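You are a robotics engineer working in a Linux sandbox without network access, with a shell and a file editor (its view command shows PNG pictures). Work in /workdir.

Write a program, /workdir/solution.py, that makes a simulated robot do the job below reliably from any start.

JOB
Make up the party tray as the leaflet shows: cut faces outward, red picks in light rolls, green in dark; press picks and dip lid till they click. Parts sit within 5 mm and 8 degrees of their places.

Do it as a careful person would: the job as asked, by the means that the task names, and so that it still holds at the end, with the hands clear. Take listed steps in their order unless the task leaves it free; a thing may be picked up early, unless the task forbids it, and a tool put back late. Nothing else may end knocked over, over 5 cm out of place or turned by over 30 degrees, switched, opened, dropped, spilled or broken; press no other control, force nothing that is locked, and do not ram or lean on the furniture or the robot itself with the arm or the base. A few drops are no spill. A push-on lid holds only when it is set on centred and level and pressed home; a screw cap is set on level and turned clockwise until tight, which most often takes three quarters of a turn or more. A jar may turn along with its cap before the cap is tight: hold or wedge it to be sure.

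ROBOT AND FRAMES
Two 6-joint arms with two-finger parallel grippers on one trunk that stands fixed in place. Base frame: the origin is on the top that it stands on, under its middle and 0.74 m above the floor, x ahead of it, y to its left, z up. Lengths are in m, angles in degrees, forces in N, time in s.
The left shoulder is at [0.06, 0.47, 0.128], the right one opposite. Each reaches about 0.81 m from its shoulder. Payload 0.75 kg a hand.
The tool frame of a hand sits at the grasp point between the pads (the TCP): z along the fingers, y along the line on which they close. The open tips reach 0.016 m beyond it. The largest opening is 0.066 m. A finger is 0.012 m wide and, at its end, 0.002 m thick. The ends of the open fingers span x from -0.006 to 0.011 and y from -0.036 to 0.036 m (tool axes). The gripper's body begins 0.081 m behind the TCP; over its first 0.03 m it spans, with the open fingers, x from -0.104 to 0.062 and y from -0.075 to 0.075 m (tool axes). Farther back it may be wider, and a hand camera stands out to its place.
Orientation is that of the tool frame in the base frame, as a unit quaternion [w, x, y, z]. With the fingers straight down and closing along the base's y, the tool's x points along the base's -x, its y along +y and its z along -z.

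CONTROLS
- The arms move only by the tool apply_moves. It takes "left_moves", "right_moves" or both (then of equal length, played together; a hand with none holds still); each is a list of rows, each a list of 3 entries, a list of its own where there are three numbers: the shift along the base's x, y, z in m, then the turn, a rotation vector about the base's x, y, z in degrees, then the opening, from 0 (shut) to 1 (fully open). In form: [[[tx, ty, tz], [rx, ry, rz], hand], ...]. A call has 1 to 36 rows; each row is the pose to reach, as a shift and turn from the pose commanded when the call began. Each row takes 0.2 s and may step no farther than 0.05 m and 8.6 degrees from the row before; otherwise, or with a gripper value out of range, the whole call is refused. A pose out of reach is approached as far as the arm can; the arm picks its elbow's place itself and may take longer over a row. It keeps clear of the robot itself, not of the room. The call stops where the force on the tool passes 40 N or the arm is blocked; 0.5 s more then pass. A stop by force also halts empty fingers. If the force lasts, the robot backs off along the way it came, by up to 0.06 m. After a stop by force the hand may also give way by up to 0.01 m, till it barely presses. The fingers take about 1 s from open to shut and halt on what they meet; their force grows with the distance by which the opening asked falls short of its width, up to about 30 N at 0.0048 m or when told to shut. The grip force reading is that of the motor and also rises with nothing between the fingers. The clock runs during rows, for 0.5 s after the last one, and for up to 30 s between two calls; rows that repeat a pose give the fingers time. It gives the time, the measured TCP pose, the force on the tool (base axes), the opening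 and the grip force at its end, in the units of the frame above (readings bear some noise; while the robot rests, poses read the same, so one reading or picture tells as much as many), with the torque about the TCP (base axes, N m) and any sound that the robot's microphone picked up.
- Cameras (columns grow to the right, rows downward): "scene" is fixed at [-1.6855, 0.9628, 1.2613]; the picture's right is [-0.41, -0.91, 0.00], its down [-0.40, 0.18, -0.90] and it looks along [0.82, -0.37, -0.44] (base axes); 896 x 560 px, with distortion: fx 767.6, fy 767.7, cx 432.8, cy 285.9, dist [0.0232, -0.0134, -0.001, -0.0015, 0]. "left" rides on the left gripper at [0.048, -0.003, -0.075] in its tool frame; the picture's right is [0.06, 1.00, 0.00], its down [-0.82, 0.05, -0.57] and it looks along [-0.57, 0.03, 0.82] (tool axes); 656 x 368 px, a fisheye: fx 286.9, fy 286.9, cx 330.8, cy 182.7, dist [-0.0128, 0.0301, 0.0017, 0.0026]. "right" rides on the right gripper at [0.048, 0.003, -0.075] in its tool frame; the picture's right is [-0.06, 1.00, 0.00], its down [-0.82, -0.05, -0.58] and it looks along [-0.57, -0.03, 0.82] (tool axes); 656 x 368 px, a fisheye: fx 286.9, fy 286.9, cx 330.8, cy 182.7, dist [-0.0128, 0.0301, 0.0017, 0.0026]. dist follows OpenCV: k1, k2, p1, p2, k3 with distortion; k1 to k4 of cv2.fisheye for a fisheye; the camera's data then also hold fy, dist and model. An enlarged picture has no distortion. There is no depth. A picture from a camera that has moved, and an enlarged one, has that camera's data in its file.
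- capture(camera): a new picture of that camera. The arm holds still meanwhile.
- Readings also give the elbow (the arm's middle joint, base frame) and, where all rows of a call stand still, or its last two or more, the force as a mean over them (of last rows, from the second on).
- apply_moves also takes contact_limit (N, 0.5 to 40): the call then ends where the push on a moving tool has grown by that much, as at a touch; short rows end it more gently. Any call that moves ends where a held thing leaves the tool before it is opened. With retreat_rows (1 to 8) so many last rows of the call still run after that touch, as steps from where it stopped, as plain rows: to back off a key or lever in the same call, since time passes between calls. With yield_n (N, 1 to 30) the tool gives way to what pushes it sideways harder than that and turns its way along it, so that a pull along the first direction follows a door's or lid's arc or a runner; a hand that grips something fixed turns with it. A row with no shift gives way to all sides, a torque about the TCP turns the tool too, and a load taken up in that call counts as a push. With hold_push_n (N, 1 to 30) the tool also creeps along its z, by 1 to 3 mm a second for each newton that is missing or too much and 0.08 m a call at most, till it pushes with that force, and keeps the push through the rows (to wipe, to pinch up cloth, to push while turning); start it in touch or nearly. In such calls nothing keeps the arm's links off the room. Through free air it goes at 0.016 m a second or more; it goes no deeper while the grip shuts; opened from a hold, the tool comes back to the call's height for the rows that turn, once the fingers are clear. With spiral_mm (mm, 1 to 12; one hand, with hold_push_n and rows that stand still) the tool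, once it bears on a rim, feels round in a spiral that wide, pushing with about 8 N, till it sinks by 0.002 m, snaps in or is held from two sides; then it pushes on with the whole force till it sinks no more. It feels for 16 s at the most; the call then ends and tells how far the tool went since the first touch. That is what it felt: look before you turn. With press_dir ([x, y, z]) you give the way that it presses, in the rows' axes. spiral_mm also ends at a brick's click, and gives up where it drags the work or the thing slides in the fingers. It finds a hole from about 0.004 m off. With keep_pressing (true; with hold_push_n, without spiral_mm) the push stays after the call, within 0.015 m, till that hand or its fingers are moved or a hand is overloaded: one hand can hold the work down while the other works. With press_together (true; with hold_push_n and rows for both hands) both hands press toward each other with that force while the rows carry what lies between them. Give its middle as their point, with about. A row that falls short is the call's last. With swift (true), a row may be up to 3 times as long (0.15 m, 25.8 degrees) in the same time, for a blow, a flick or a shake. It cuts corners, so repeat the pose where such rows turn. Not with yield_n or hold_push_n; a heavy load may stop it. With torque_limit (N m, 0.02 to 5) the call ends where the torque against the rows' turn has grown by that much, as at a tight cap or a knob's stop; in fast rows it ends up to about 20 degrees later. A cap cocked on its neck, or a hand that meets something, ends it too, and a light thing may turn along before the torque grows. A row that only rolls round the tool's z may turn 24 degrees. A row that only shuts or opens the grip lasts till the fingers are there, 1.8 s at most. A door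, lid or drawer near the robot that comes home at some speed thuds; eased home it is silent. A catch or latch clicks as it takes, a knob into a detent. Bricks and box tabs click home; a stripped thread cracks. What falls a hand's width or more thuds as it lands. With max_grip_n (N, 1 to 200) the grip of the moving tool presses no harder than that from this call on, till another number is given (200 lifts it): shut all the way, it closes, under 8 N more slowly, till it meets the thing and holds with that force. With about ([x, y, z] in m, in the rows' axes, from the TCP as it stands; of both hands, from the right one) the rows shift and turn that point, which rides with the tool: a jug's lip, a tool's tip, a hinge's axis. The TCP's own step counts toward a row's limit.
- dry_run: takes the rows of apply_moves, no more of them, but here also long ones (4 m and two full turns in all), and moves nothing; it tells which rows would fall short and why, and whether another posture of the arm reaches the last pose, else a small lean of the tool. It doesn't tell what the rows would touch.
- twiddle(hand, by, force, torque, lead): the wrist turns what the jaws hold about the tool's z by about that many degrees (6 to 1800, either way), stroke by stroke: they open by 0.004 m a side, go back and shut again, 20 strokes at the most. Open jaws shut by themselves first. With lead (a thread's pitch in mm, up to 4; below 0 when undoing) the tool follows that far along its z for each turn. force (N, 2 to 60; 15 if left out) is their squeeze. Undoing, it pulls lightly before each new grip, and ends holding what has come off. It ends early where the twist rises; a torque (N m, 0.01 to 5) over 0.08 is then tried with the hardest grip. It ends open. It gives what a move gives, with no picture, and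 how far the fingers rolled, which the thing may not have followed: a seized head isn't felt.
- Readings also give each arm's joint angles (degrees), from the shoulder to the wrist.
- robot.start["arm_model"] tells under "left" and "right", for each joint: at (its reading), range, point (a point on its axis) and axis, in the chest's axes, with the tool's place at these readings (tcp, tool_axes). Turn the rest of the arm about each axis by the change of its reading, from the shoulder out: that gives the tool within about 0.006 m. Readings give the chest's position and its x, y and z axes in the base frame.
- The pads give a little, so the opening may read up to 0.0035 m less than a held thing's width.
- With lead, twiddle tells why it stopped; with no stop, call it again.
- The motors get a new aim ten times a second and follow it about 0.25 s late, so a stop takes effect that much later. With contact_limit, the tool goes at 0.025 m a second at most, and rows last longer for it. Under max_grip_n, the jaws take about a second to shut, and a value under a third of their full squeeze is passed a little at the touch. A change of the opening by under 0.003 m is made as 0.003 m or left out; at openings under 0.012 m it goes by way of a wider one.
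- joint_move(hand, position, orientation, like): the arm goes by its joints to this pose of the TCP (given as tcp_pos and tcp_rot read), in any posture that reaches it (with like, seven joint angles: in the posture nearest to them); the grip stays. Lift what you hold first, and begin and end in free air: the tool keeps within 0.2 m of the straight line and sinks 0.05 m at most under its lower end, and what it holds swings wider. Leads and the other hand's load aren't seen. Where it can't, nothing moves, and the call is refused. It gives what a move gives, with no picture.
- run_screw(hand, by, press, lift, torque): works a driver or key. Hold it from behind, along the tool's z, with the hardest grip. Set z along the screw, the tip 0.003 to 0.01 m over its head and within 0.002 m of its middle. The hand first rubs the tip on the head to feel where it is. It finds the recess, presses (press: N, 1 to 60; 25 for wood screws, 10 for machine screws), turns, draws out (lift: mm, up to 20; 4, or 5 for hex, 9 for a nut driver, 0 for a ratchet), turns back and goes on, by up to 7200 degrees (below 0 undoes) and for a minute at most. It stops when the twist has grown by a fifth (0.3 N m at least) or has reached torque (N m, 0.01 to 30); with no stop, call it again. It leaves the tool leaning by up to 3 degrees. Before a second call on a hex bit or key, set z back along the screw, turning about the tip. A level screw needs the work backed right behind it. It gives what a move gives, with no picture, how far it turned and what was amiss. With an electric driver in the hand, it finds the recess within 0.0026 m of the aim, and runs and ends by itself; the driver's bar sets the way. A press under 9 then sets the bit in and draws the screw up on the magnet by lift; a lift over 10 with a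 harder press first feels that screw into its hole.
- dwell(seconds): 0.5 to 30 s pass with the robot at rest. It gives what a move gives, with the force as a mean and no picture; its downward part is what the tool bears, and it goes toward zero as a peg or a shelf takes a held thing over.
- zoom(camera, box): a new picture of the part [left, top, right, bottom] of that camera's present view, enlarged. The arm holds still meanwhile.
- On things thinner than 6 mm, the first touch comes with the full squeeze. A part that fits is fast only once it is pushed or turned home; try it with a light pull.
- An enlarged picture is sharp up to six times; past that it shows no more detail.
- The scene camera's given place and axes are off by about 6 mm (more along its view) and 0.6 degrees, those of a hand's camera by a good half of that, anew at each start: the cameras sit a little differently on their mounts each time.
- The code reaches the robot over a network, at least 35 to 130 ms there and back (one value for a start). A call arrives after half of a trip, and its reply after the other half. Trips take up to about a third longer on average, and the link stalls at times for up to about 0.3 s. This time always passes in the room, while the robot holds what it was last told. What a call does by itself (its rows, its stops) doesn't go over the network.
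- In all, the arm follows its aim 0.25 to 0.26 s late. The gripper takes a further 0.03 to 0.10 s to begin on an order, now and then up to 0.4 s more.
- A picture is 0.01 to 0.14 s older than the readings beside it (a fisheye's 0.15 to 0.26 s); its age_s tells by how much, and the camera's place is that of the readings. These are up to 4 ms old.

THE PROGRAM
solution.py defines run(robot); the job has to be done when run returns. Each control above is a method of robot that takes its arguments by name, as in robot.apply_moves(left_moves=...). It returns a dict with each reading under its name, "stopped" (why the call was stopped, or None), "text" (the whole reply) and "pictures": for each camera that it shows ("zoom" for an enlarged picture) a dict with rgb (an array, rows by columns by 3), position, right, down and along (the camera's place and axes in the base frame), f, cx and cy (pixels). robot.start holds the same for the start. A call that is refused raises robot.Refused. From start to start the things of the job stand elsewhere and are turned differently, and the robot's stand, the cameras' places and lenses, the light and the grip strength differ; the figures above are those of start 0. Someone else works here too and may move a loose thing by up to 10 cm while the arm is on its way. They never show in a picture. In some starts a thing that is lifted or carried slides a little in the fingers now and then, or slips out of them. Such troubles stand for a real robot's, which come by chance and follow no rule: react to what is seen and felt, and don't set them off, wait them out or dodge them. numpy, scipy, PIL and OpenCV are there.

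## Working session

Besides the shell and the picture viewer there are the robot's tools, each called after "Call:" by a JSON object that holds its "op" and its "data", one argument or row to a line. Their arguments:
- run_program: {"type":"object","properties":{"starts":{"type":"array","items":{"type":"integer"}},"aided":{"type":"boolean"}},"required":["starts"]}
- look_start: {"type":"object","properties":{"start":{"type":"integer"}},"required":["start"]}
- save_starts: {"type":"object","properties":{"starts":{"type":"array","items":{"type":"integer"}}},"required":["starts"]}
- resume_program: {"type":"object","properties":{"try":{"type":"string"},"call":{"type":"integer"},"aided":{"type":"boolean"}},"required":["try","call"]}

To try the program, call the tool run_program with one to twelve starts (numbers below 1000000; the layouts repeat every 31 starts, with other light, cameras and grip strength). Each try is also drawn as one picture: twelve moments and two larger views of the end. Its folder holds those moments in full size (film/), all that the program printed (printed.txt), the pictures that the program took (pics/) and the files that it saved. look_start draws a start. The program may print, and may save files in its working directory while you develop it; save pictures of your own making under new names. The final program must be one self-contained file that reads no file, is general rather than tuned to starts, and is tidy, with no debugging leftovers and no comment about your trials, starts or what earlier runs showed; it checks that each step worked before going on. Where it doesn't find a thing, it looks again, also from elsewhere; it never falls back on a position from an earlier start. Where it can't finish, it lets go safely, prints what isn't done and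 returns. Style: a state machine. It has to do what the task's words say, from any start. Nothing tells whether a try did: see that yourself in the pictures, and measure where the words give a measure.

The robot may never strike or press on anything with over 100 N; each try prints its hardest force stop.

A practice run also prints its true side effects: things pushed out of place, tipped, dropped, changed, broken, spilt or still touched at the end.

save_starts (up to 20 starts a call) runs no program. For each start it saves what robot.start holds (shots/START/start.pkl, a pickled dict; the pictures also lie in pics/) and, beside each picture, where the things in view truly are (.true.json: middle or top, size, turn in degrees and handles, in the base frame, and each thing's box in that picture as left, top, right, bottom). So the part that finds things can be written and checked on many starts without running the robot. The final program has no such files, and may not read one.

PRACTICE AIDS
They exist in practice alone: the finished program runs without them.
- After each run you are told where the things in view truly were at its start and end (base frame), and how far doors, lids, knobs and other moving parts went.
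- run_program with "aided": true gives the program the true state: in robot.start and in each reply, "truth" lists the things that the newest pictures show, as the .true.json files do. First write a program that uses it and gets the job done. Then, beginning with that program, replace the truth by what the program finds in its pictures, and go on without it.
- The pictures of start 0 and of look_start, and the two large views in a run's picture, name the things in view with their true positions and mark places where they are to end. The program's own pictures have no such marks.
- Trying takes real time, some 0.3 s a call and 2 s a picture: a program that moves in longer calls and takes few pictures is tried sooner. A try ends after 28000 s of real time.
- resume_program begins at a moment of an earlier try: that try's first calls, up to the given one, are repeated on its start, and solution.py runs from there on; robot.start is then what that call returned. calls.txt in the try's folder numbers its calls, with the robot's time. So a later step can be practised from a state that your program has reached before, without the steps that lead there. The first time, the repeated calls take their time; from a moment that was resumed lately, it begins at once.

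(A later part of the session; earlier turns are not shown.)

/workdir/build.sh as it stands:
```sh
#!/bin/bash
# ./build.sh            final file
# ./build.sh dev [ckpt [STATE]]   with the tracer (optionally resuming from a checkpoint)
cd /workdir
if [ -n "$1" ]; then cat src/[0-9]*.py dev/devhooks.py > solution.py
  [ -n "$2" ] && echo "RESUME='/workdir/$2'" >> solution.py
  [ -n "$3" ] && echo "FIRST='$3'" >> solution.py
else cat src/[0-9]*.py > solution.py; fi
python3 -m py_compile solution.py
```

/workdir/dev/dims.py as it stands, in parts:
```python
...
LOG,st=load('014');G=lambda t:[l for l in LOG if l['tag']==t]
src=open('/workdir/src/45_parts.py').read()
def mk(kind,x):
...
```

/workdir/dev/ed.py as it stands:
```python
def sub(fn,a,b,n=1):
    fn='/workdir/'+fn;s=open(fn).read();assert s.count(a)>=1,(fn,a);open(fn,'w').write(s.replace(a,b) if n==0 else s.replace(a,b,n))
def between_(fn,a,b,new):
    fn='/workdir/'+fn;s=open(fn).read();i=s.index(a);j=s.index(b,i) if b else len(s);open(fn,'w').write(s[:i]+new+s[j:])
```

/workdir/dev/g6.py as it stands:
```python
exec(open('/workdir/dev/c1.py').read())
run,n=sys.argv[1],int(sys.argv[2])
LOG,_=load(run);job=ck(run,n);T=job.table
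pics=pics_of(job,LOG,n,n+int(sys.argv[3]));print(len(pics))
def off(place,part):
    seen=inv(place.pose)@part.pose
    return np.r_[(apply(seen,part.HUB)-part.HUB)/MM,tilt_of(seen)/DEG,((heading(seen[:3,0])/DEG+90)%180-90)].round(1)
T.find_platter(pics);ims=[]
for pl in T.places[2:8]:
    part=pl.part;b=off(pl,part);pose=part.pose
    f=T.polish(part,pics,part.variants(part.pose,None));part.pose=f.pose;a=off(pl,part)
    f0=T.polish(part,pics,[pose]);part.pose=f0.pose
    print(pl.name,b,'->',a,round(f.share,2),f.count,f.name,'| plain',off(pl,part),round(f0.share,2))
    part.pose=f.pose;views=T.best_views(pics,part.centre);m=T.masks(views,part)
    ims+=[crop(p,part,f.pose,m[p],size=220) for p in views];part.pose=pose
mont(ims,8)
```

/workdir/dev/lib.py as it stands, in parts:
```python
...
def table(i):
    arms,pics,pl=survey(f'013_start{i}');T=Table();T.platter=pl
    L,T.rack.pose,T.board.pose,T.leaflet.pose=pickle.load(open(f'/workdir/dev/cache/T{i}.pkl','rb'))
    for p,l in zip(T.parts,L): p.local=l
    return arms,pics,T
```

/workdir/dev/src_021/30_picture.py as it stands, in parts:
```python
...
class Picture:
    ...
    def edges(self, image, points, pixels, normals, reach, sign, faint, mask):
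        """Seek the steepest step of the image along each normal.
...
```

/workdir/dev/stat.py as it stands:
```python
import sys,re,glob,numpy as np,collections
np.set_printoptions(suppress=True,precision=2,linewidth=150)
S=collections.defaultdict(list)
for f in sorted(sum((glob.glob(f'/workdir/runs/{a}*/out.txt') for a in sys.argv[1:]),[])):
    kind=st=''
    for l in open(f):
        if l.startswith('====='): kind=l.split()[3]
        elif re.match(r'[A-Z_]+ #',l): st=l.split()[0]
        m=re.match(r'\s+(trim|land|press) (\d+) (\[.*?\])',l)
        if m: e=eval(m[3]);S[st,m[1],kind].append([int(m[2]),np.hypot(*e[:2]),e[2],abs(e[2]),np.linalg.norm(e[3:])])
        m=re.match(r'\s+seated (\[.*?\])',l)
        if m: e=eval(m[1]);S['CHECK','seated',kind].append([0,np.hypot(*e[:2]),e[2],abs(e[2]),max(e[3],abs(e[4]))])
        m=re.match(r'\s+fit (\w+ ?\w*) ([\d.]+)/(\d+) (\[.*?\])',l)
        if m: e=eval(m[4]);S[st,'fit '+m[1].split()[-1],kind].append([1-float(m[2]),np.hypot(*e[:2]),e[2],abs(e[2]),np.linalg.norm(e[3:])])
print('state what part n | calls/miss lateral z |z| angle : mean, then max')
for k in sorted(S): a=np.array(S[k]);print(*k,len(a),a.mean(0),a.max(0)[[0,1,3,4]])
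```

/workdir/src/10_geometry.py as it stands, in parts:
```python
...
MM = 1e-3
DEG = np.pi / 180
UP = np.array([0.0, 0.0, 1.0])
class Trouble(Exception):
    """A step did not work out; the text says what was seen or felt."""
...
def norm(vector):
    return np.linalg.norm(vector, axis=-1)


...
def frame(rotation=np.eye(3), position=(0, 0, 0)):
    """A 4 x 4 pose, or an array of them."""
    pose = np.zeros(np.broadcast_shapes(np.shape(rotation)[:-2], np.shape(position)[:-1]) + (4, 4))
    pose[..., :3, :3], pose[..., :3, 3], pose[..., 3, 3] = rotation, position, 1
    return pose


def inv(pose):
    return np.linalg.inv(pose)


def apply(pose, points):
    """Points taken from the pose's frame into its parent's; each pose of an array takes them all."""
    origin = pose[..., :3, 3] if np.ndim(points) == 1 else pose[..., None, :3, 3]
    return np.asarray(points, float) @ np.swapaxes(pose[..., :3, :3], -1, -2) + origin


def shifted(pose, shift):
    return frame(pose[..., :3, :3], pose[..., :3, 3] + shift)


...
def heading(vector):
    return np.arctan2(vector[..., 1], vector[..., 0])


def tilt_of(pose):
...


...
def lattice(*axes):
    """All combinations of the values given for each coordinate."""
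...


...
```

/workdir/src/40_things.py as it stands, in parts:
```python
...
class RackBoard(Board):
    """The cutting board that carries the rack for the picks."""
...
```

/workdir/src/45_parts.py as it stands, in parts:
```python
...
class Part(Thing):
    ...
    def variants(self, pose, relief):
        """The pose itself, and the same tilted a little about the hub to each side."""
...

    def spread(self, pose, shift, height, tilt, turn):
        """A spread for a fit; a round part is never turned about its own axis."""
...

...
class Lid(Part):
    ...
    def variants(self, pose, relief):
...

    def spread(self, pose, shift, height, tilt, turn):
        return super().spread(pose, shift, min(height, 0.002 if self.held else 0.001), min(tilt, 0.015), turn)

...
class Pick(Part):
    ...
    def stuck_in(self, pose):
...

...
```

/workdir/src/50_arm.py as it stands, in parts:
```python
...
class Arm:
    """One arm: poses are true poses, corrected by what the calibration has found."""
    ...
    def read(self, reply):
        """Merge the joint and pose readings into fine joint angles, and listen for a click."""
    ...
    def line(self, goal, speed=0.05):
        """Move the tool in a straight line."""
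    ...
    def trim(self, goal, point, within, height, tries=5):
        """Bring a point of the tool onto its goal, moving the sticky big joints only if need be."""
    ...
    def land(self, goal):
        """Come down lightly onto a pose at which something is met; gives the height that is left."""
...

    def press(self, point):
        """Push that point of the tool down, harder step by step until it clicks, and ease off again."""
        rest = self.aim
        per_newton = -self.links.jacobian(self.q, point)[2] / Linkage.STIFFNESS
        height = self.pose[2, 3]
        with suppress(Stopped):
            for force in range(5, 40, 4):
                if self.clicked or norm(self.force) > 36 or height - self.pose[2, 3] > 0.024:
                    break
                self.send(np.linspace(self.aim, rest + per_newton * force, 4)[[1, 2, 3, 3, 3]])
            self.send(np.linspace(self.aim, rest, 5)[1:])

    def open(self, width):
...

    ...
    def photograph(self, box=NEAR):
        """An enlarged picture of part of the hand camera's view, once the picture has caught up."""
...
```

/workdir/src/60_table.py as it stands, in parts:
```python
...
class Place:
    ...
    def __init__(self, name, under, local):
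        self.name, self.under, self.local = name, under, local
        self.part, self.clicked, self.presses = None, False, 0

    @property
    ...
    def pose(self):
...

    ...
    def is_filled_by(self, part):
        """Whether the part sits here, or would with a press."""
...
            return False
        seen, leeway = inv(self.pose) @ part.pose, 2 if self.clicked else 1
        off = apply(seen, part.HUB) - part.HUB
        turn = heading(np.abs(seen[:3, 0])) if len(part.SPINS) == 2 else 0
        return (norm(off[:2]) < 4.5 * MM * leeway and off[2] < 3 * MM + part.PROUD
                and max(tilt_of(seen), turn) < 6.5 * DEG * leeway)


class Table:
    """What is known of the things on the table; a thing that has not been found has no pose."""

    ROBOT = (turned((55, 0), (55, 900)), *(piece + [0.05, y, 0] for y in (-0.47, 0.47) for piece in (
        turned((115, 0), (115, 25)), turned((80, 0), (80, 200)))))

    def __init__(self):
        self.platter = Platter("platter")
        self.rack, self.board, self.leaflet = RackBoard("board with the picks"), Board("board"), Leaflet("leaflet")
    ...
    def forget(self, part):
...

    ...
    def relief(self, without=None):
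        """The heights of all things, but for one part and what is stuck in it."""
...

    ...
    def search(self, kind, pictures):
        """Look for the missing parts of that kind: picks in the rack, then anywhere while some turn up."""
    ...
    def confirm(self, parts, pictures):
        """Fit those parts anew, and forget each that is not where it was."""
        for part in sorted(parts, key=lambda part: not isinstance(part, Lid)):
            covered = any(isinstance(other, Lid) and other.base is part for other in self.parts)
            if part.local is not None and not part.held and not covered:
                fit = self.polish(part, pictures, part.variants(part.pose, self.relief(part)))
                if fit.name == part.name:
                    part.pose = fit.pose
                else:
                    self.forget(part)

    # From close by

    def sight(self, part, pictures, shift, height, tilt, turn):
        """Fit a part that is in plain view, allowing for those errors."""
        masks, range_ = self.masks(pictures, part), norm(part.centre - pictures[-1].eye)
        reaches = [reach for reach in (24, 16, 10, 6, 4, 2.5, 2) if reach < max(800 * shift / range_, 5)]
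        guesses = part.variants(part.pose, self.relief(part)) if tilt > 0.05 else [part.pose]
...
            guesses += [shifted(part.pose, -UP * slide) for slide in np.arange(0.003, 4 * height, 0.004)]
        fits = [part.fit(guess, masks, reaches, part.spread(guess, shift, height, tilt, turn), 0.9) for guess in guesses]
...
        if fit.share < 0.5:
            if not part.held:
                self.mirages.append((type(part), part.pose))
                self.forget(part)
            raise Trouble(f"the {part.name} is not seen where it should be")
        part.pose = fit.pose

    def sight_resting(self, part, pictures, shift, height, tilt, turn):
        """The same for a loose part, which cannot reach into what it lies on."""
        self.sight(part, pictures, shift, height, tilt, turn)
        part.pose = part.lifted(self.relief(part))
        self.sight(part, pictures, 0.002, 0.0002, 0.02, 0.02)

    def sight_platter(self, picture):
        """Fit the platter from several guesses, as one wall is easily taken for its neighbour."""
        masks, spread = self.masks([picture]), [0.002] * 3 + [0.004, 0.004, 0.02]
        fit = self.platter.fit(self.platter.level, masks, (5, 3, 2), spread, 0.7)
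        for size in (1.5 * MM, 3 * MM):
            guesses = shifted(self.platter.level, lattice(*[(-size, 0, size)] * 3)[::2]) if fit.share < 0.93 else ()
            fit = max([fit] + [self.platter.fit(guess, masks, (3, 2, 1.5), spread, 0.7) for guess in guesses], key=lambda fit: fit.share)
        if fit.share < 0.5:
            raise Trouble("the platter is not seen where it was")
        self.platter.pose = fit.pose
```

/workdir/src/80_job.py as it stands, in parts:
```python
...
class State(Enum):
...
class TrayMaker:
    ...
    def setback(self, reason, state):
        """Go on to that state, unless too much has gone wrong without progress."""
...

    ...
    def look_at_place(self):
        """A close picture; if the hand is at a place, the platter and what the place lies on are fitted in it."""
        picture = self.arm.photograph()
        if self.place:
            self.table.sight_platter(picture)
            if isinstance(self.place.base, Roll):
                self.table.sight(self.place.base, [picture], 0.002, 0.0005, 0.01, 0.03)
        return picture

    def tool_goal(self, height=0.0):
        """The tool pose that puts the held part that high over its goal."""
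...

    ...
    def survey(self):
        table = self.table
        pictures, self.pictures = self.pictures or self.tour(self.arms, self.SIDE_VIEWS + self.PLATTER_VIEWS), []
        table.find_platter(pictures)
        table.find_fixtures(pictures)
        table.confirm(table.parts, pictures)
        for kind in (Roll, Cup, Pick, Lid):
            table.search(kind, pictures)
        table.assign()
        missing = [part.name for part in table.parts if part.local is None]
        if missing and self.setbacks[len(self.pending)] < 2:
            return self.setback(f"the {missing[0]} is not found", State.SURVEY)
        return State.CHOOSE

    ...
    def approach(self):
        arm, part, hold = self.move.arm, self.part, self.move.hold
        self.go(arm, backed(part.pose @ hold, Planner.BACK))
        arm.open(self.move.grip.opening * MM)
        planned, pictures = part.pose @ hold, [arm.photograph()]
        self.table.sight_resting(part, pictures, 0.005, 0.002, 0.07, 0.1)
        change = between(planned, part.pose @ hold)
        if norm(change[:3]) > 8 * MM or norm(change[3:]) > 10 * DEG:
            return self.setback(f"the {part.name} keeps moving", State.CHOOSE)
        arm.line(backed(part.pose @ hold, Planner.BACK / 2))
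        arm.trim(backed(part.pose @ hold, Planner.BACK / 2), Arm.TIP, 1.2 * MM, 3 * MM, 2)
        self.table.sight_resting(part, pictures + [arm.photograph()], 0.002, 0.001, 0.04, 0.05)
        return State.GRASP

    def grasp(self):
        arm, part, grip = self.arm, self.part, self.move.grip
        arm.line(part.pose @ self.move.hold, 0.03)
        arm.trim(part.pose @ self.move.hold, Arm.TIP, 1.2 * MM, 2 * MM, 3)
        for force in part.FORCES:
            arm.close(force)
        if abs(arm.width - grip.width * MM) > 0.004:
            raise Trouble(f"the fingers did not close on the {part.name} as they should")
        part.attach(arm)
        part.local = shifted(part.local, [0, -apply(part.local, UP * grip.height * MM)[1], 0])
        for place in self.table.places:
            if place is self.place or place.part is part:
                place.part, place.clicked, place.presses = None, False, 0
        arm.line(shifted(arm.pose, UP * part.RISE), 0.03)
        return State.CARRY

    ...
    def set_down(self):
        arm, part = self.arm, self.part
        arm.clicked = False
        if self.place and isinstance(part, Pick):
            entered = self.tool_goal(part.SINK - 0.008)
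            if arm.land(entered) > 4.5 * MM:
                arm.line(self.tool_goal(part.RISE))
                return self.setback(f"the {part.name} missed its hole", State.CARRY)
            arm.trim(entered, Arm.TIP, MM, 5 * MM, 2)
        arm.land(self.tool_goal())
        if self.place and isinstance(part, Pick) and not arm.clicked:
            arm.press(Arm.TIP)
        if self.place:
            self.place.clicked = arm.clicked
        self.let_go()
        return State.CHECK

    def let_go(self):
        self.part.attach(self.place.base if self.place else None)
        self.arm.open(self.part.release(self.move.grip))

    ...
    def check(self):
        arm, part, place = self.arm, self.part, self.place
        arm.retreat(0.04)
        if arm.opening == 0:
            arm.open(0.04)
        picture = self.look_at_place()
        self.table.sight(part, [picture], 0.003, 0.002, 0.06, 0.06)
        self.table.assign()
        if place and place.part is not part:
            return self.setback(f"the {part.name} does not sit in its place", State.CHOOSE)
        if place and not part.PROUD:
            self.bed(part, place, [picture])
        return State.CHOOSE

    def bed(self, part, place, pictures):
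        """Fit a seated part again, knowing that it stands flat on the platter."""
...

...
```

```bash
cd /workdir && cat > /tmp/e3.py <<'E'
exec(open('/workdir/dev/ed.py').read())
B='src/60_table.py'
between_(B,'    def sight(','    def sight_platter','''    def sight(self, part, pictures, shift, height, tilt, turn):
        """Fit a part that is in plain view, allowing for those errors; a loose one that is not seen is forgotten."""
        masks, range_ = self.masks(pictures, part), norm(part.centre - pictures[-1].eye)
        reaches = [reach for reach in (24, 16, 10, 6, 4, 2.5, 2) if reach < max(800 * shift / range_, 5)]

        def fitted(guesses):
            return [part.fit(guess, masks, reaches, part.spread(guess, shift, height, tilt, turn), 0.9) for guess in guesses]

        fits = fitted(part.variants(part.pose, self.relief(part)) if tilt > 0.05 else [part.pose])
        if part.held:
            fits += fitted(shifted(part.pose, -UP * np.arange(0.003, 4 * height, 0.004)[:, None]))
        if max(fit.share for fit in fits) < 0.75:
            fits += fitted(shifted(part.pose, lattice((-shift, shift), (-shift, shift), (-2 * height, 0, 2 * height))))
        fit = max(fits, key=lambda fit: fit.share + 0.07 * (fit is fits[0]))
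        if fit.share < 0.5:
            if not part.held:
                self.mirages.append((type(part), part.pose))
                self.forget(part)
            raise Trouble(f"the {part.name} is not seen where it should be")
        part.pose = fit.pose

''')
sub(B,'''        self.part, self.clicked, self.presses = None, False, 0
''','''        self.clear()

    def clear(self):
        self.part, self.checked, self.clicked, self.presses = None, False, False, 0
''')
between_(B,'        """Whether the part sits here','class Table','''        """Whether the part sits here, or would with a press; one that passed a close check has more leeway."""
        if part.name != self.name or self.base is None or part.held:
            return False
        seen, leeway = inv(self.pose) @ part.pose, 1.5 if self.checked else 1
        off = apply(seen, part.HUB) - part.HUB
        turn = heading(np.abs(seen[:3, 0])) if len(part.SPINS) == 2 else 0
        return (norm(off[:2]) < 4.5 * MM * leeway and off[2] < 3 * MM * leeway + part.PROUD
                and max(tilt_of(seen), turn) < (13 if self.clicked else 6.5) * DEG)


''')
sub(B,'''                if fit.name == part.name:
                    part.pose = fit.pose
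                else:
                    self.forget(part)
''','''                if fit.name == part.name:
                    part.pose = fit.pose
                elif fit.share < 0.7 or fit.count > 70:
                    self.forget(part)

    def rack_picks(self):
        """A pick that stands in the rack is placed better by its hole than by its own edges."""
        for part, hole in product(self.found, apply(self.rack.pose, RackBoard.HOLES)):
            if isinstance(part, Pick) and part.stuck_in(part.pose) and norm((part.centre - hole)[:2]) < 0.012:
                part.pose = frame(position=hole)
''')
sub(B,'''"""Fit those parts anew, and forget each that is not where it was."""''','''"""Fit those parts anew, and forget each that is in view but not where it was."""''')
P='src/45_parts.py'
sub(P,'min(height, 0.002 if self.held else 0.001)','min(height, 0.002)')
J='src/80_job.py'
sub(J,'self.table.sight_resting(part, pictures, 0.005, 0.002, 0.07, 0.1)','self.table.sight(part, pictures, 0.005, 0.003, 0.07, 0.1)')
sub(J,'self.table.sight_resting(part, pictures + [arm.photograph()], 0.002, 0.001, 0.04, 0.05)','self.table.sight(part, pictures + [arm.photograph()], 0.002, 0.002, 0.04, 0.05)')
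sub(J,'''            table.search(kind, pictures)
''','''            table.search(kind, pictures)
        table.rack_picks()
''')
sub(J,'place.part, place.clicked, place.presses = None, False, 0','place.clear()')
sub(J,'''        if place and not part.PROUD:
            self.bed(part, place, [picture])
''','''        if place:
            place.checked = True
            if not part.PROUD:
                self.bed(part, place, [picture])
''')
between_(J,'''        if self.place and isinstance(part, Pick):
            entered''','''        if self.place:
            self.place.clicked''','''        if not (self.place and isinstance(part, Pick)):
            arm.land(self.tool_goal())
        elif not self.stick_in():
            arm.line(self.tool_goal(part.RISE))
            return self.setback(f"the {part.name} does not slide into its hole", State.CARRY)
''')
sub(J,'''    def let_go(self):''','''    def stick_in(self):
        """Feed the pick into its hole and press it home; False if it meets something on the way."""
        arm, entered = self.arm, self.tool_goal(self.part.SINK - 0.008)
        if arm.land(entered) > 4.5 * MM:
            return False
        arm.trim(entered, Arm.TIP, MM, 5 * MM, 2)
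        if arm.land(self.tool_goal()) > 0.01:
            return False
        if not arm.clicked:
            arm.press(Arm.TIP)
        return True

    def let_go(self):''')
sub('src/50_arm.py','height - self.pose[2, 3] > 0.024','height - self.pose[2, 3] > 0.012')
E
python3 /tmp/e3.py && ./build.sh dev && python3 dev/g6.py 022_start1 540 12 2>&1 | tail -3
```

```text
dark roll [-0.6 -1.2  1.   1.6  1.3] -> [ 0.5 -1.2  0.7  1.7  0.2] 0.89 212 dark roll | plain [ 0.5 -1.2  0.7  1.5  0.2] 0.88
dark roll [-1.7  1.9  1.5  2.9 -0.6] -> [-2.4  1.1  0.2  2.  -1.2] 0.84 210 dark roll | plain [-2.1  1.1  0.2  1.7 -1.1] 0.83
dark roll [ 2.3 -1.8  0.4  1.   0.1] -> [ 1.4 -2.3  1.6  1.6  0.2] 0.89 327 dark roll | plain [ 1.4 -2.3  1.6  1.6  0.2] 0.89
```

```bash
cd /workdir && sed -i 's/height - self.pose\[2, 3\] > 0.012/height - self.pose[2, 3] > 0.024/' src/50_arm.py && ./build.sh dev && cat > dev/sum.sh <<'E'
#!/bin/bash
# summary of setbacks in a run batch: dev/sum.sh 023
for d in /workdir/runs/$1_*; do echo "--- $(basename $d) snaps $(grep -c 'heard: snap' $d/out.txt) $(grep END $d/out.txt | cut -d'{' -f1) $(cat $d/printed.txt)"; grep -E "SETBACK|lost|>>|Error|missing \['|cost [3-9]\.|cost [0-9][0-9]" $d/out.txt | grep -v 'heard: snap$' | cut -c1-170; done
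E
chmod +x dev/sum.sh
```

```text
(no output)
```

Call:
{"op": "run_program", "data": {
  "starts": [31,37,43,47,50,53,54,58,33,38]
}}

```text
start 31: the program ran to its end; ended at 1047 s after 456 calls; force stops 0; side effects: none; picture: runs/023_start31/film.png
truly, at the start (base frame, m): party platter middle [0.384, -0.003, 0.008], turned -87.0 degrees; ham hoagie portion middle [0.251, 0.4, 0.038], turned -69.0 degrees; turkey hoagie portion middle [0.518, 0.354, 0.034], turned 69.0 degrees; ham hoagie portion middle [0.486, 0.457, 0.038], turned -157.0 degrees; turkey hoagie portion middle [0.195, 0.214, 0.038], turned -40.0 degrees; ham hoagie portion middle [0.18, 0.107, 0.028], turned -72.0 degrees; turkey hoagie portion middle [0.396, 0.478, 0.034], turned -133.0 degrees; honey mustard dip middle [0.19, -0.384, 0.03], turned 146.0 degrees; bead pick middle [0.435, -0.222, 0.046], turned -87.0 degrees; bead pick middle [0.438, -0.264, 0.046], turned -87.0 degrees; bead pick middle [0.443, -0.348, 0.046], turned -87.0 degrees; bead pick middle [0.44, -0.306, 0.046], turned -87.0 degrees; bead pick middle [0.445, -0.39, 0.046], turned -87.0 degrees; bead pick middle [0.448, -0.431, 0.046], turned -87.0 degrees; dip lid middle [0.688, -0.289, 0.005], turned 152.0 degrees; cutting board middle [0.334, 0.314, 0.005], turned -87.0 degrees
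truly, at the end (base frame, m): party platter middle [0.384, -0.003, 0.008], turned -87.0 degrees; ham hoagie portion middle [0.425, 0.073, 0.032], turned 152.0 degrees; turkey hoagie portion middle [0.473, 0.001, 0.032], turned 95.0 degrees; ham hoagie portion middle [0.432, -0.079, 0.032], turned -148.0 degrees; turkey hoagie portion middle [0.336, 0.07, 0.032], turned -148.0 degrees; ham hoagie portion middle [0.297, -0.006, 0.032], turned -88.0 degrees; turkey hoagie portion middle [0.346, -0.081, 0.032], turned 153.0 degrees; honey mustard dip middle [0.384, -0.004, 0.024], turned -22.0 degrees; bead pick middle [0.425, 0.073, 0.066], turned 46.0 degrees; bead pick middle [0.473, 0.001, 0.066], turned -21.0 degrees; bead pick middle [0.297, -0.006, 0.066], turned -177.0 degrees; bead pick middle [0.336, 0.07, 0.066], turned -64.0 degrees; bead pick middle [0.432, -0.079, 0.066], turned 46.0 degrees; bead pick middle [0.346, -0.081, 0.066], turned 38.0 degrees; dip lid middle [0.384, -0.004, 0.042], turned -116.0 degrees; cutting board middle [0.326, -0.333, 0.016], turned -87.0 degrees

start 37: the simulator could not run this start; take another

start 43: the program did not end by itself; ended at 89 s after 36 calls; force stops 0; side effects: none; picture: runs/023_start43/film.png
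truly, at the start (base frame, m): party platter middle [0.39, -0.01, 0.008], turned -90.0 degrees; ham hoagie portion middle [0.255, 0.418, 0.038], turned -151.0 degrees; turkey hoagie portion middle [0.521, 0.397, 0.035], turned 38.0 degrees; ham hoagie portion middle [0.34, 0.466, 0.035], turned -17.0 degrees; turkey hoagie portion middle [0.21, 0.322, 0.038], turned -154.0 degrees; ham hoagie portion middle [0.427, 0.356, 0.038], turned -149.0 degrees; turkey hoagie portion middle [0.391, 0.253, 0.038], turned -79.0 degrees; honey mustard dip middle [0.37, -0.271, 0.03], turned 139.0 degrees; bead pick middle [0.435, -0.219, 0.046], turned -85.0 degrees; bead pick middle [0.439, -0.261, 0.046], turned -85.0 degrees; bead pick middle [0.451, -0.387, 0.046], turned -85.0 degrees; bead pick middle [0.455, -0.428, 0.046], turned -85.0 degrees; dip lid middle [0.516, -0.381, 0.011], turned -48.0 degrees; cutting board middle [0.33, -0.334, 0.016], turned -85.0 degrees; cutting board middle [0.353, 0.312, 0.005], turned -84.0 degrees; leaflet middle [0.653, -0.003, 0.133], turned -89.0 degrees
truly, at the end (base frame, m): party platter middle [0.39, -0.01, 0.008], turned -90.0 degrees; ham hoagie portion middle [0.255, 0.418, 0.038], turned -151.0 degrees; turkey hoagie portion middle [0.521, 0.397, 0.035], turned 38.0 degrees; ham hoagie portion middle [0.34, 0.466, 0.035], turned -17.0 degrees; turkey hoagie portion middle [0.21, 0.322, 0.038], turned -154.0 degrees; ham hoagie portion middle [0.427, 0.356, 0.038], turned -149.0 degrees; turkey hoagie portion middle [0.391, 0.253, 0.038], turned -79.0 degrees; honey mustard dip middle [0.37, -0.271, 0.03], turned 139.0 degrees; bead pick middle [0.435, -0.219, 0.046], turned -85.0 degrees; bead pick middle [0.439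, -0.261, 0.046], turned -85.0 degrees; bead pick middle [0.447, -0.345, 0.046], turned -85.0 degrees; bead pick middle [0.443, -0.303, 0.046], turned -85.0 degrees; bead pick middle [0.451, -0.387, 0.046], turned -85.0 degrees; bead pick middle [0.455, -0.428, 0.046], turned -85.0 degrees; dip lid middle [0.516, -0.381, 0.011], turned -48.0 degrees; cutting board middle [0.33, -0.334, 0.016], turned -85.0 degrees

start 47: the program ran to its end; ended at 1001 s after 468 calls; force stops 0; side effects: none; picture: runs/023_start47/film.png
truly, at the start (base frame, m): party platter middle [0.39, -0.06, 0.008], turned -90.0 degrees; ham hoagie portion middle [0.329, 0.447, 0.033], turned -68.0 degrees; turkey hoagie portion middle [0.475, 0.252, 0.038], turned 148.0 degrees; ham hoagie portion middle [0.357, 0.19, 0.038], turned 8.0 degrees; turkey hoagie portion middle [0.191, 0.143, 0.033], turned -83.0 degrees; ham hoagie portion middle [0.194, 0.258, 0.034], turned 86.0 degrees; turkey hoagie portion middle [0.439, 0.164, 0.038], turned 20.0 degrees; honey mustard dip middle [0.546, -0.378, 0.025], turned 124.0 degrees; bead pick middle [0.489, -0.319, 0.046], turned -96.0 degrees; bead pick middle [0.485, -0.361, 0.046], turned -96.0 degrees; bead pick middle [0.476, -0.444, 0.046], turned -96.0 degrees; bead pick middle [0.481, -0.402, 0.046], turned -96.0 degrees; bead pick middle [0.472, -0.486, 0.046], turned -96.0 degrees; bead pick middle [0.467, -0.528, 0.046], turned -96.0 degrees; dip lid middle [0.178, -0.193, 0.005], turned 172.0 degrees; cutting board middle [0.372, 0.281, 0.005], turned -88.0 degrees
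truly, at the end (base frame, m): party platter middle [0.39, -0.06, 0.008], turned -90.0 degrees; ham hoagie portion middle [0.435, 0.016, 0.032], turned 150.0 degrees; turkey hoagie portion middle [0.347, 0.016, 0.032], turned 30.0 degrees; ham hoagie portion middle [0.303, -0.063, 0.032], turned 90.0 degrees; turkey hoagie portion middle [0.347, -0.135, 0.032], turned -30.0 degrees; ham hoagie portion middle [0.436, -0.135, 0.032], turned -149.0 degrees; turkey hoagie portion middle [0.48, -0.06, 0.032], turned -90.0 degrees; honey mustard dip middle [0.39, -0.061, 0.024], turned -93.0 degrees; bead pick middle [0.303, -0.063, 0.066], turned -125.0 degrees; bead pick middle [0.48, -0.06, 0.066], turned 115.0 degrees; bead pick middle [0.435, 0.016, 0.066], turned 45.0 degrees; bead pick middle [0.347, -0.135, 0.066], turned 94.0 degrees; bead pick middle [0.436, -0.135, 0.066], turned 8.0 degrees; bead pick middle [0.347, 0.016, 0.066], turned 94.0 degrees; dip lid middle [0.39, -0.061, 0.042], turned -87.0 degrees; cutting board middle [0.364, -0.41, 0.016], turned -96.0 degrees

start 50: the simulator could not run this start; take another

start 53: the program ran to its end; ended at 888 s after 441 calls; force stops 0; side effects: none; picture: runs/023_start53/film.png
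truly, at the start (base frame, m): party platter middle [0.39, -0.01, 0.008], turned -90.0 degrees; ham hoagie portion middle [0.237, 0.405, 0.038], turned 2.0 degrees; turkey hoagie portion middle [0.432, 0.477, 0.034], turned 47.0 degrees; ham hoagie portion middle [0.557, 0.384, 0.033], turned 71.0 degrees; turkey hoagie portion middle [0.396, 0.248, 0.038], turned -62.0 degrees; ham hoagie portion middle [0.194, 0.06, 0.028], turned -89.0 degrees; turkey hoagie portion middle [0.483, 0.22, 0.038], turned -16.0 degrees; honey mustard dip middle [0.507, -0.392, 0.026], turned -89.0 degrees; bead pick middle [0.456, -0.24, 0.046], turned -93.0 degrees; bead pick middle [0.453, -0.282, 0.046], turned -93.0 degrees; bead pick middle [0.449, -0.366, 0.046], turned -93.0 degrees; bead pick middle [0.451, -0.324, 0.046], turned -93.0 degrees; bead pick middle [0.446, -0.408, 0.046], turned -93.0 degrees; bead pick middle [0.444, -0.45, 0.046], turned -93.0 degrees; dip lid middle [0.264, -0.441, 0.015], turned 21.0 degrees; cutting board middle [0.361, 0.318, 0.005], turned -97.0 degrees
truly, at the end (base frame, m): party platter middle [0.39, -0.01, 0.008], turned -90.0 degrees; ham hoagie portion middle [0.304, -0.01, 0.032], turned -90.0 degrees; turkey hoagie portion middle [0.346, -0.086, 0.032], turned -30.0 degrees; ham hoagie portion middle [0.433, -0.085, 0.032], turned 29.0 degrees; turkey hoagie portion middle [0.346, 0.064, 0.032], turned 30.0 degrees; ham hoagie portion middle [0.437, 0.065, 0.032], turned -30.0 degrees; turkey hoagie portion middle [0.48, -0.009, 0.032], turned -90.0 degrees; honey mustard dip middle [0.39, -0.009, 0.024], turned -108.0 degrees; bead pick middle [0.437, 0.065, 0.066], turned -123.0 degrees; bead pick middle [0.48, -0.009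, 0.066], turned -15.0 degrees; bead pick middle [0.304, -0.01, 0.066], turned 48.0 degrees; bead pick middle [0.346, 0.064, 0.066], turned -84.0 degrees; bead pick middle [0.433, -0.085, 0.066], turned -132.0 degrees; bead pick middle [0.346, -0.086, 0.066], turned -174.0 degrees; dip lid middle [0.39, -0.009, 0.042], turned 62.0 degrees; cutting board middle [0.335, -0.338, 0.016], turned -93.0 degrees

start 54: the program ran to its end; ended at 1094 s after 522 calls; force stops 0; side effects: none; picture: runs/023_start54/film.png
truly, at the start (base frame, m): party platter middle [0.386, -0.057, 0.008], turned -92.0 degrees; ham hoagie portion middle [0.553, 0.275, 0.034], turned -60.0 degrees; turkey hoagie portion middle [0.181, 0.358, 0.033], turned -79.0 degrees; ham hoagie portion middle [0.492, 0.427, 0.034], turned 120.0 degrees; turkey hoagie portion middle [0.175, -0.131, 0.028], turned -143.0 degrees; ham hoagie portion middle [0.382, 0.334, 0.038], turned 102.0 degrees; turkey hoagie portion middle [0.252, 0.217, 0.038], turned 58.0 degrees; honey mustard dip middle [0.496, -0.34, 0.025], turned -95.0 degrees; bead pick middle [0.419, -0.269, 0.046], turned -79.0 degrees; bead pick middle [0.427, -0.311, 0.046], turned -79.0 degrees; bead pick middle [0.443, -0.393, 0.046], turned -79.0 degrees; bead pick middle [0.435, -0.352, 0.046], turned -79.0 degrees; bead pick middle [0.451, -0.434, 0.046], turned -79.0 degrees; bead pick middle [0.459, -0.476, 0.046], turned -79.0 degrees; dip lid middle [0.125, -0.301, 0.011], turned 6.0 degrees; cutting board middle [0.372, 0.257, 0.005], turned -88.0 degrees
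truly, at the end (base frame, m): party platter middle [0.386, -0.057, 0.008], turned -92.0 degrees; ham hoagie portion middle [0.434, 0.017, 0.032], turned -32.0 degrees; turkey hoagie portion middle [0.474, -0.06, 0.032], turned -91.0 degrees; ham hoagie portion middle [0.43, -0.134, 0.032], turned -152.0 degrees; turkey hoagie portion middle [0.345, 0.02, 0.032], turned -152.0 degrees; ham hoagie portion middle [0.297, -0.053, 0.032], turned 89.0 degrees; turkey hoagie portion middle [0.339, -0.133, 0.032], turned 148.0 degrees; honey mustard dip middle [0.385, -0.056, 0.024], turned 159.0 degrees; bead pick middle [0.43, -0.134, 0.066], turned 50.0 degrees; bead pick middle [0.474, -0.06, 0.066], turned 40.0 degrees; bead pick middle [0.434, 0.017, 0.066], turned 78.0 degrees; bead pick middle [0.345, 0.02, 0.066], turned 80.0 degrees; bead pick middle [0.297, -0.053, 0.066], turned 89.0 degrees; bead pick middle [0.339, -0.133, 0.066], turned -112.0 degrees; dip lid middle [0.385, -0.056, 0.042], turned 43.0 degrees; cutting board middle [0.325, -0.394, 0.016], turned -79.0 degrees

start 58: the program ran to its end; ended at 1178 s after 518 calls; force stops 0; side effects: pt portion1 broken; picture: runs/023_start58/film.png
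truly, at the start (base frame, m): party platter middle [0.376, 0.003, 0.008], turned -86.0 degrees; ham hoagie portion middle [0.224, 0.39, 0.038], turned 84.0 degrees; turkey hoagie portion middle [0.263, 0.494, 0.035], turned -30.0 degrees; ham hoagie portion middle [0.522, 0.345, 0.038], turned 124.0 degrees; turkey hoagie portion middle [0.297, 0.315, 0.038], turned -9.0 degrees; ham hoagie portion middle [0.216, 0.311, 0.038], turned -164.0 degrees; turkey hoagie portion middle [0.386, 0.395, 0.038], turned -107.0 degrees; honey mustard dip middle [0.314, -0.226, 0.03], turned 121.0 degrees; bead pick middle [0.475, -0.229, 0.046], turned -91.0 degrees; bead pick middle [0.474, -0.271, 0.046], turned -91.0 degrees; bead pick middle [0.472, -0.355, 0.046], turned -91.0 degrees; dip lid middle [0.653, -0.313, 0.005], turned 16.0 degrees; cutting board middle [0.371, 0.33, 0.005], turned -93.0 degrees; cutting board middle [0.357, -0.33, 0.016], turned -91.0 degrees; leaflet middle [0.65, -0.01, 0.133], turned -90.0 degrees
truly, at the end (base frame, m): party platter middle [0.376, 0.003, 0.008], turned -86.0 degrees; ham hoagie portion middle [0.289, -0.003, 0.032], turned -86.0 degrees; turkey hoagie portion middle [0.465, 0.01, 0.027], turned 93.0 degrees; ham hoagie portion middle [0.417, 0.082, 0.032], turned -26.0 degrees; turkey hoagie portion middle [0.337, -0.076, 0.032], turned -26.0 degrees; ham hoagie portion middle [0.425, -0.07, 0.032], turned -146.0 degrees; turkey hoagie portion middle [0.328, 0.076, 0.032], turned -145.0 degrees; honey mustard dip middle [0.376, 0.004, 0.024], turned -154.0 degrees; bead pick middle [0.425, -0.07, 0.066], turned 45.0 degrees; bead pick middle [0.337, -0.076, 0.066], turned 144.0 degrees; bead pick middle [0.289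, -0.003, 0.066], turned 53.0 degrees; bead pick middle [0.465, 0.008, 0.061], turned 154.0 degrees; bead pick middle [0.417, 0.082, 0.066], turned 65.0 degrees; bead pick middle [0.328, 0.076, 0.066], turned 141.0 degrees; dip lid middle [0.376, 0.004, 0.042], turned -9.0 degrees; cutting board middle [0.371, 0.329, 0.005], turned -92.0 degrees

start 33: the simulator could not run this start; take another

start 38: the simulator could not run this start; take another
```

```bash
cd /workdir && bash dev/sum.sh 023 2>&1 | head -80
```

```text
--- 023_start31 snaps 7 END 456 1047.3 1892  
!!!!! SETBACK #198 the dark roll is not seen where it should be
--- 023_start33 snaps 0  
--- 023_start37 snaps 0  
--- 023_start38 snaps 0  
--- 023_start43 snaps 0  
--- 023_start47 snaps 7 END 468 1001.3 1822  
--- 023_start50 snaps 0  
--- 023_start53 snaps 7 END 441 887.9 1662  
--- 023_start54 snaps 7 END 522 1093.5 1944  
!!!!! SETBACK #197 the dark roll is not seen where it should be
--- 023_start58 snaps 7 END 518 1178.3 2017  
!!!!! SETBACK #234 the fingers did not close on the dark roll as they should
   lost dark roll [0.26, 0.498, 0.035]
!!!!! SETBACK #292 the dark roll is not seen where it should be
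```

```bash
cd /workdir && wc -l src/*.py && ls runs | tail -20
```

```text
  168 src/10_geometry.py
   67 src/20_kinematics.py
  198 src/30_picture.py
  116 src/35_overhead.py
  142 src/40_things.py
  260 src/45_parts.py
  182 src/50_arm.py
   83 src/55_calibration.py
  238 src/60_table.py
  140 src/70_planner.py
  321 src/80_job.py
 1915 total
018_start3
019_start3
020_start3
021_start3
021_start4
021_start5
022_start1
022_start3
022_start4
022_start8
023_start31
023_start33
023_start37
023_start38
023_start43
023_start47
023_start50
023_start53
023_start54
023_start58
```

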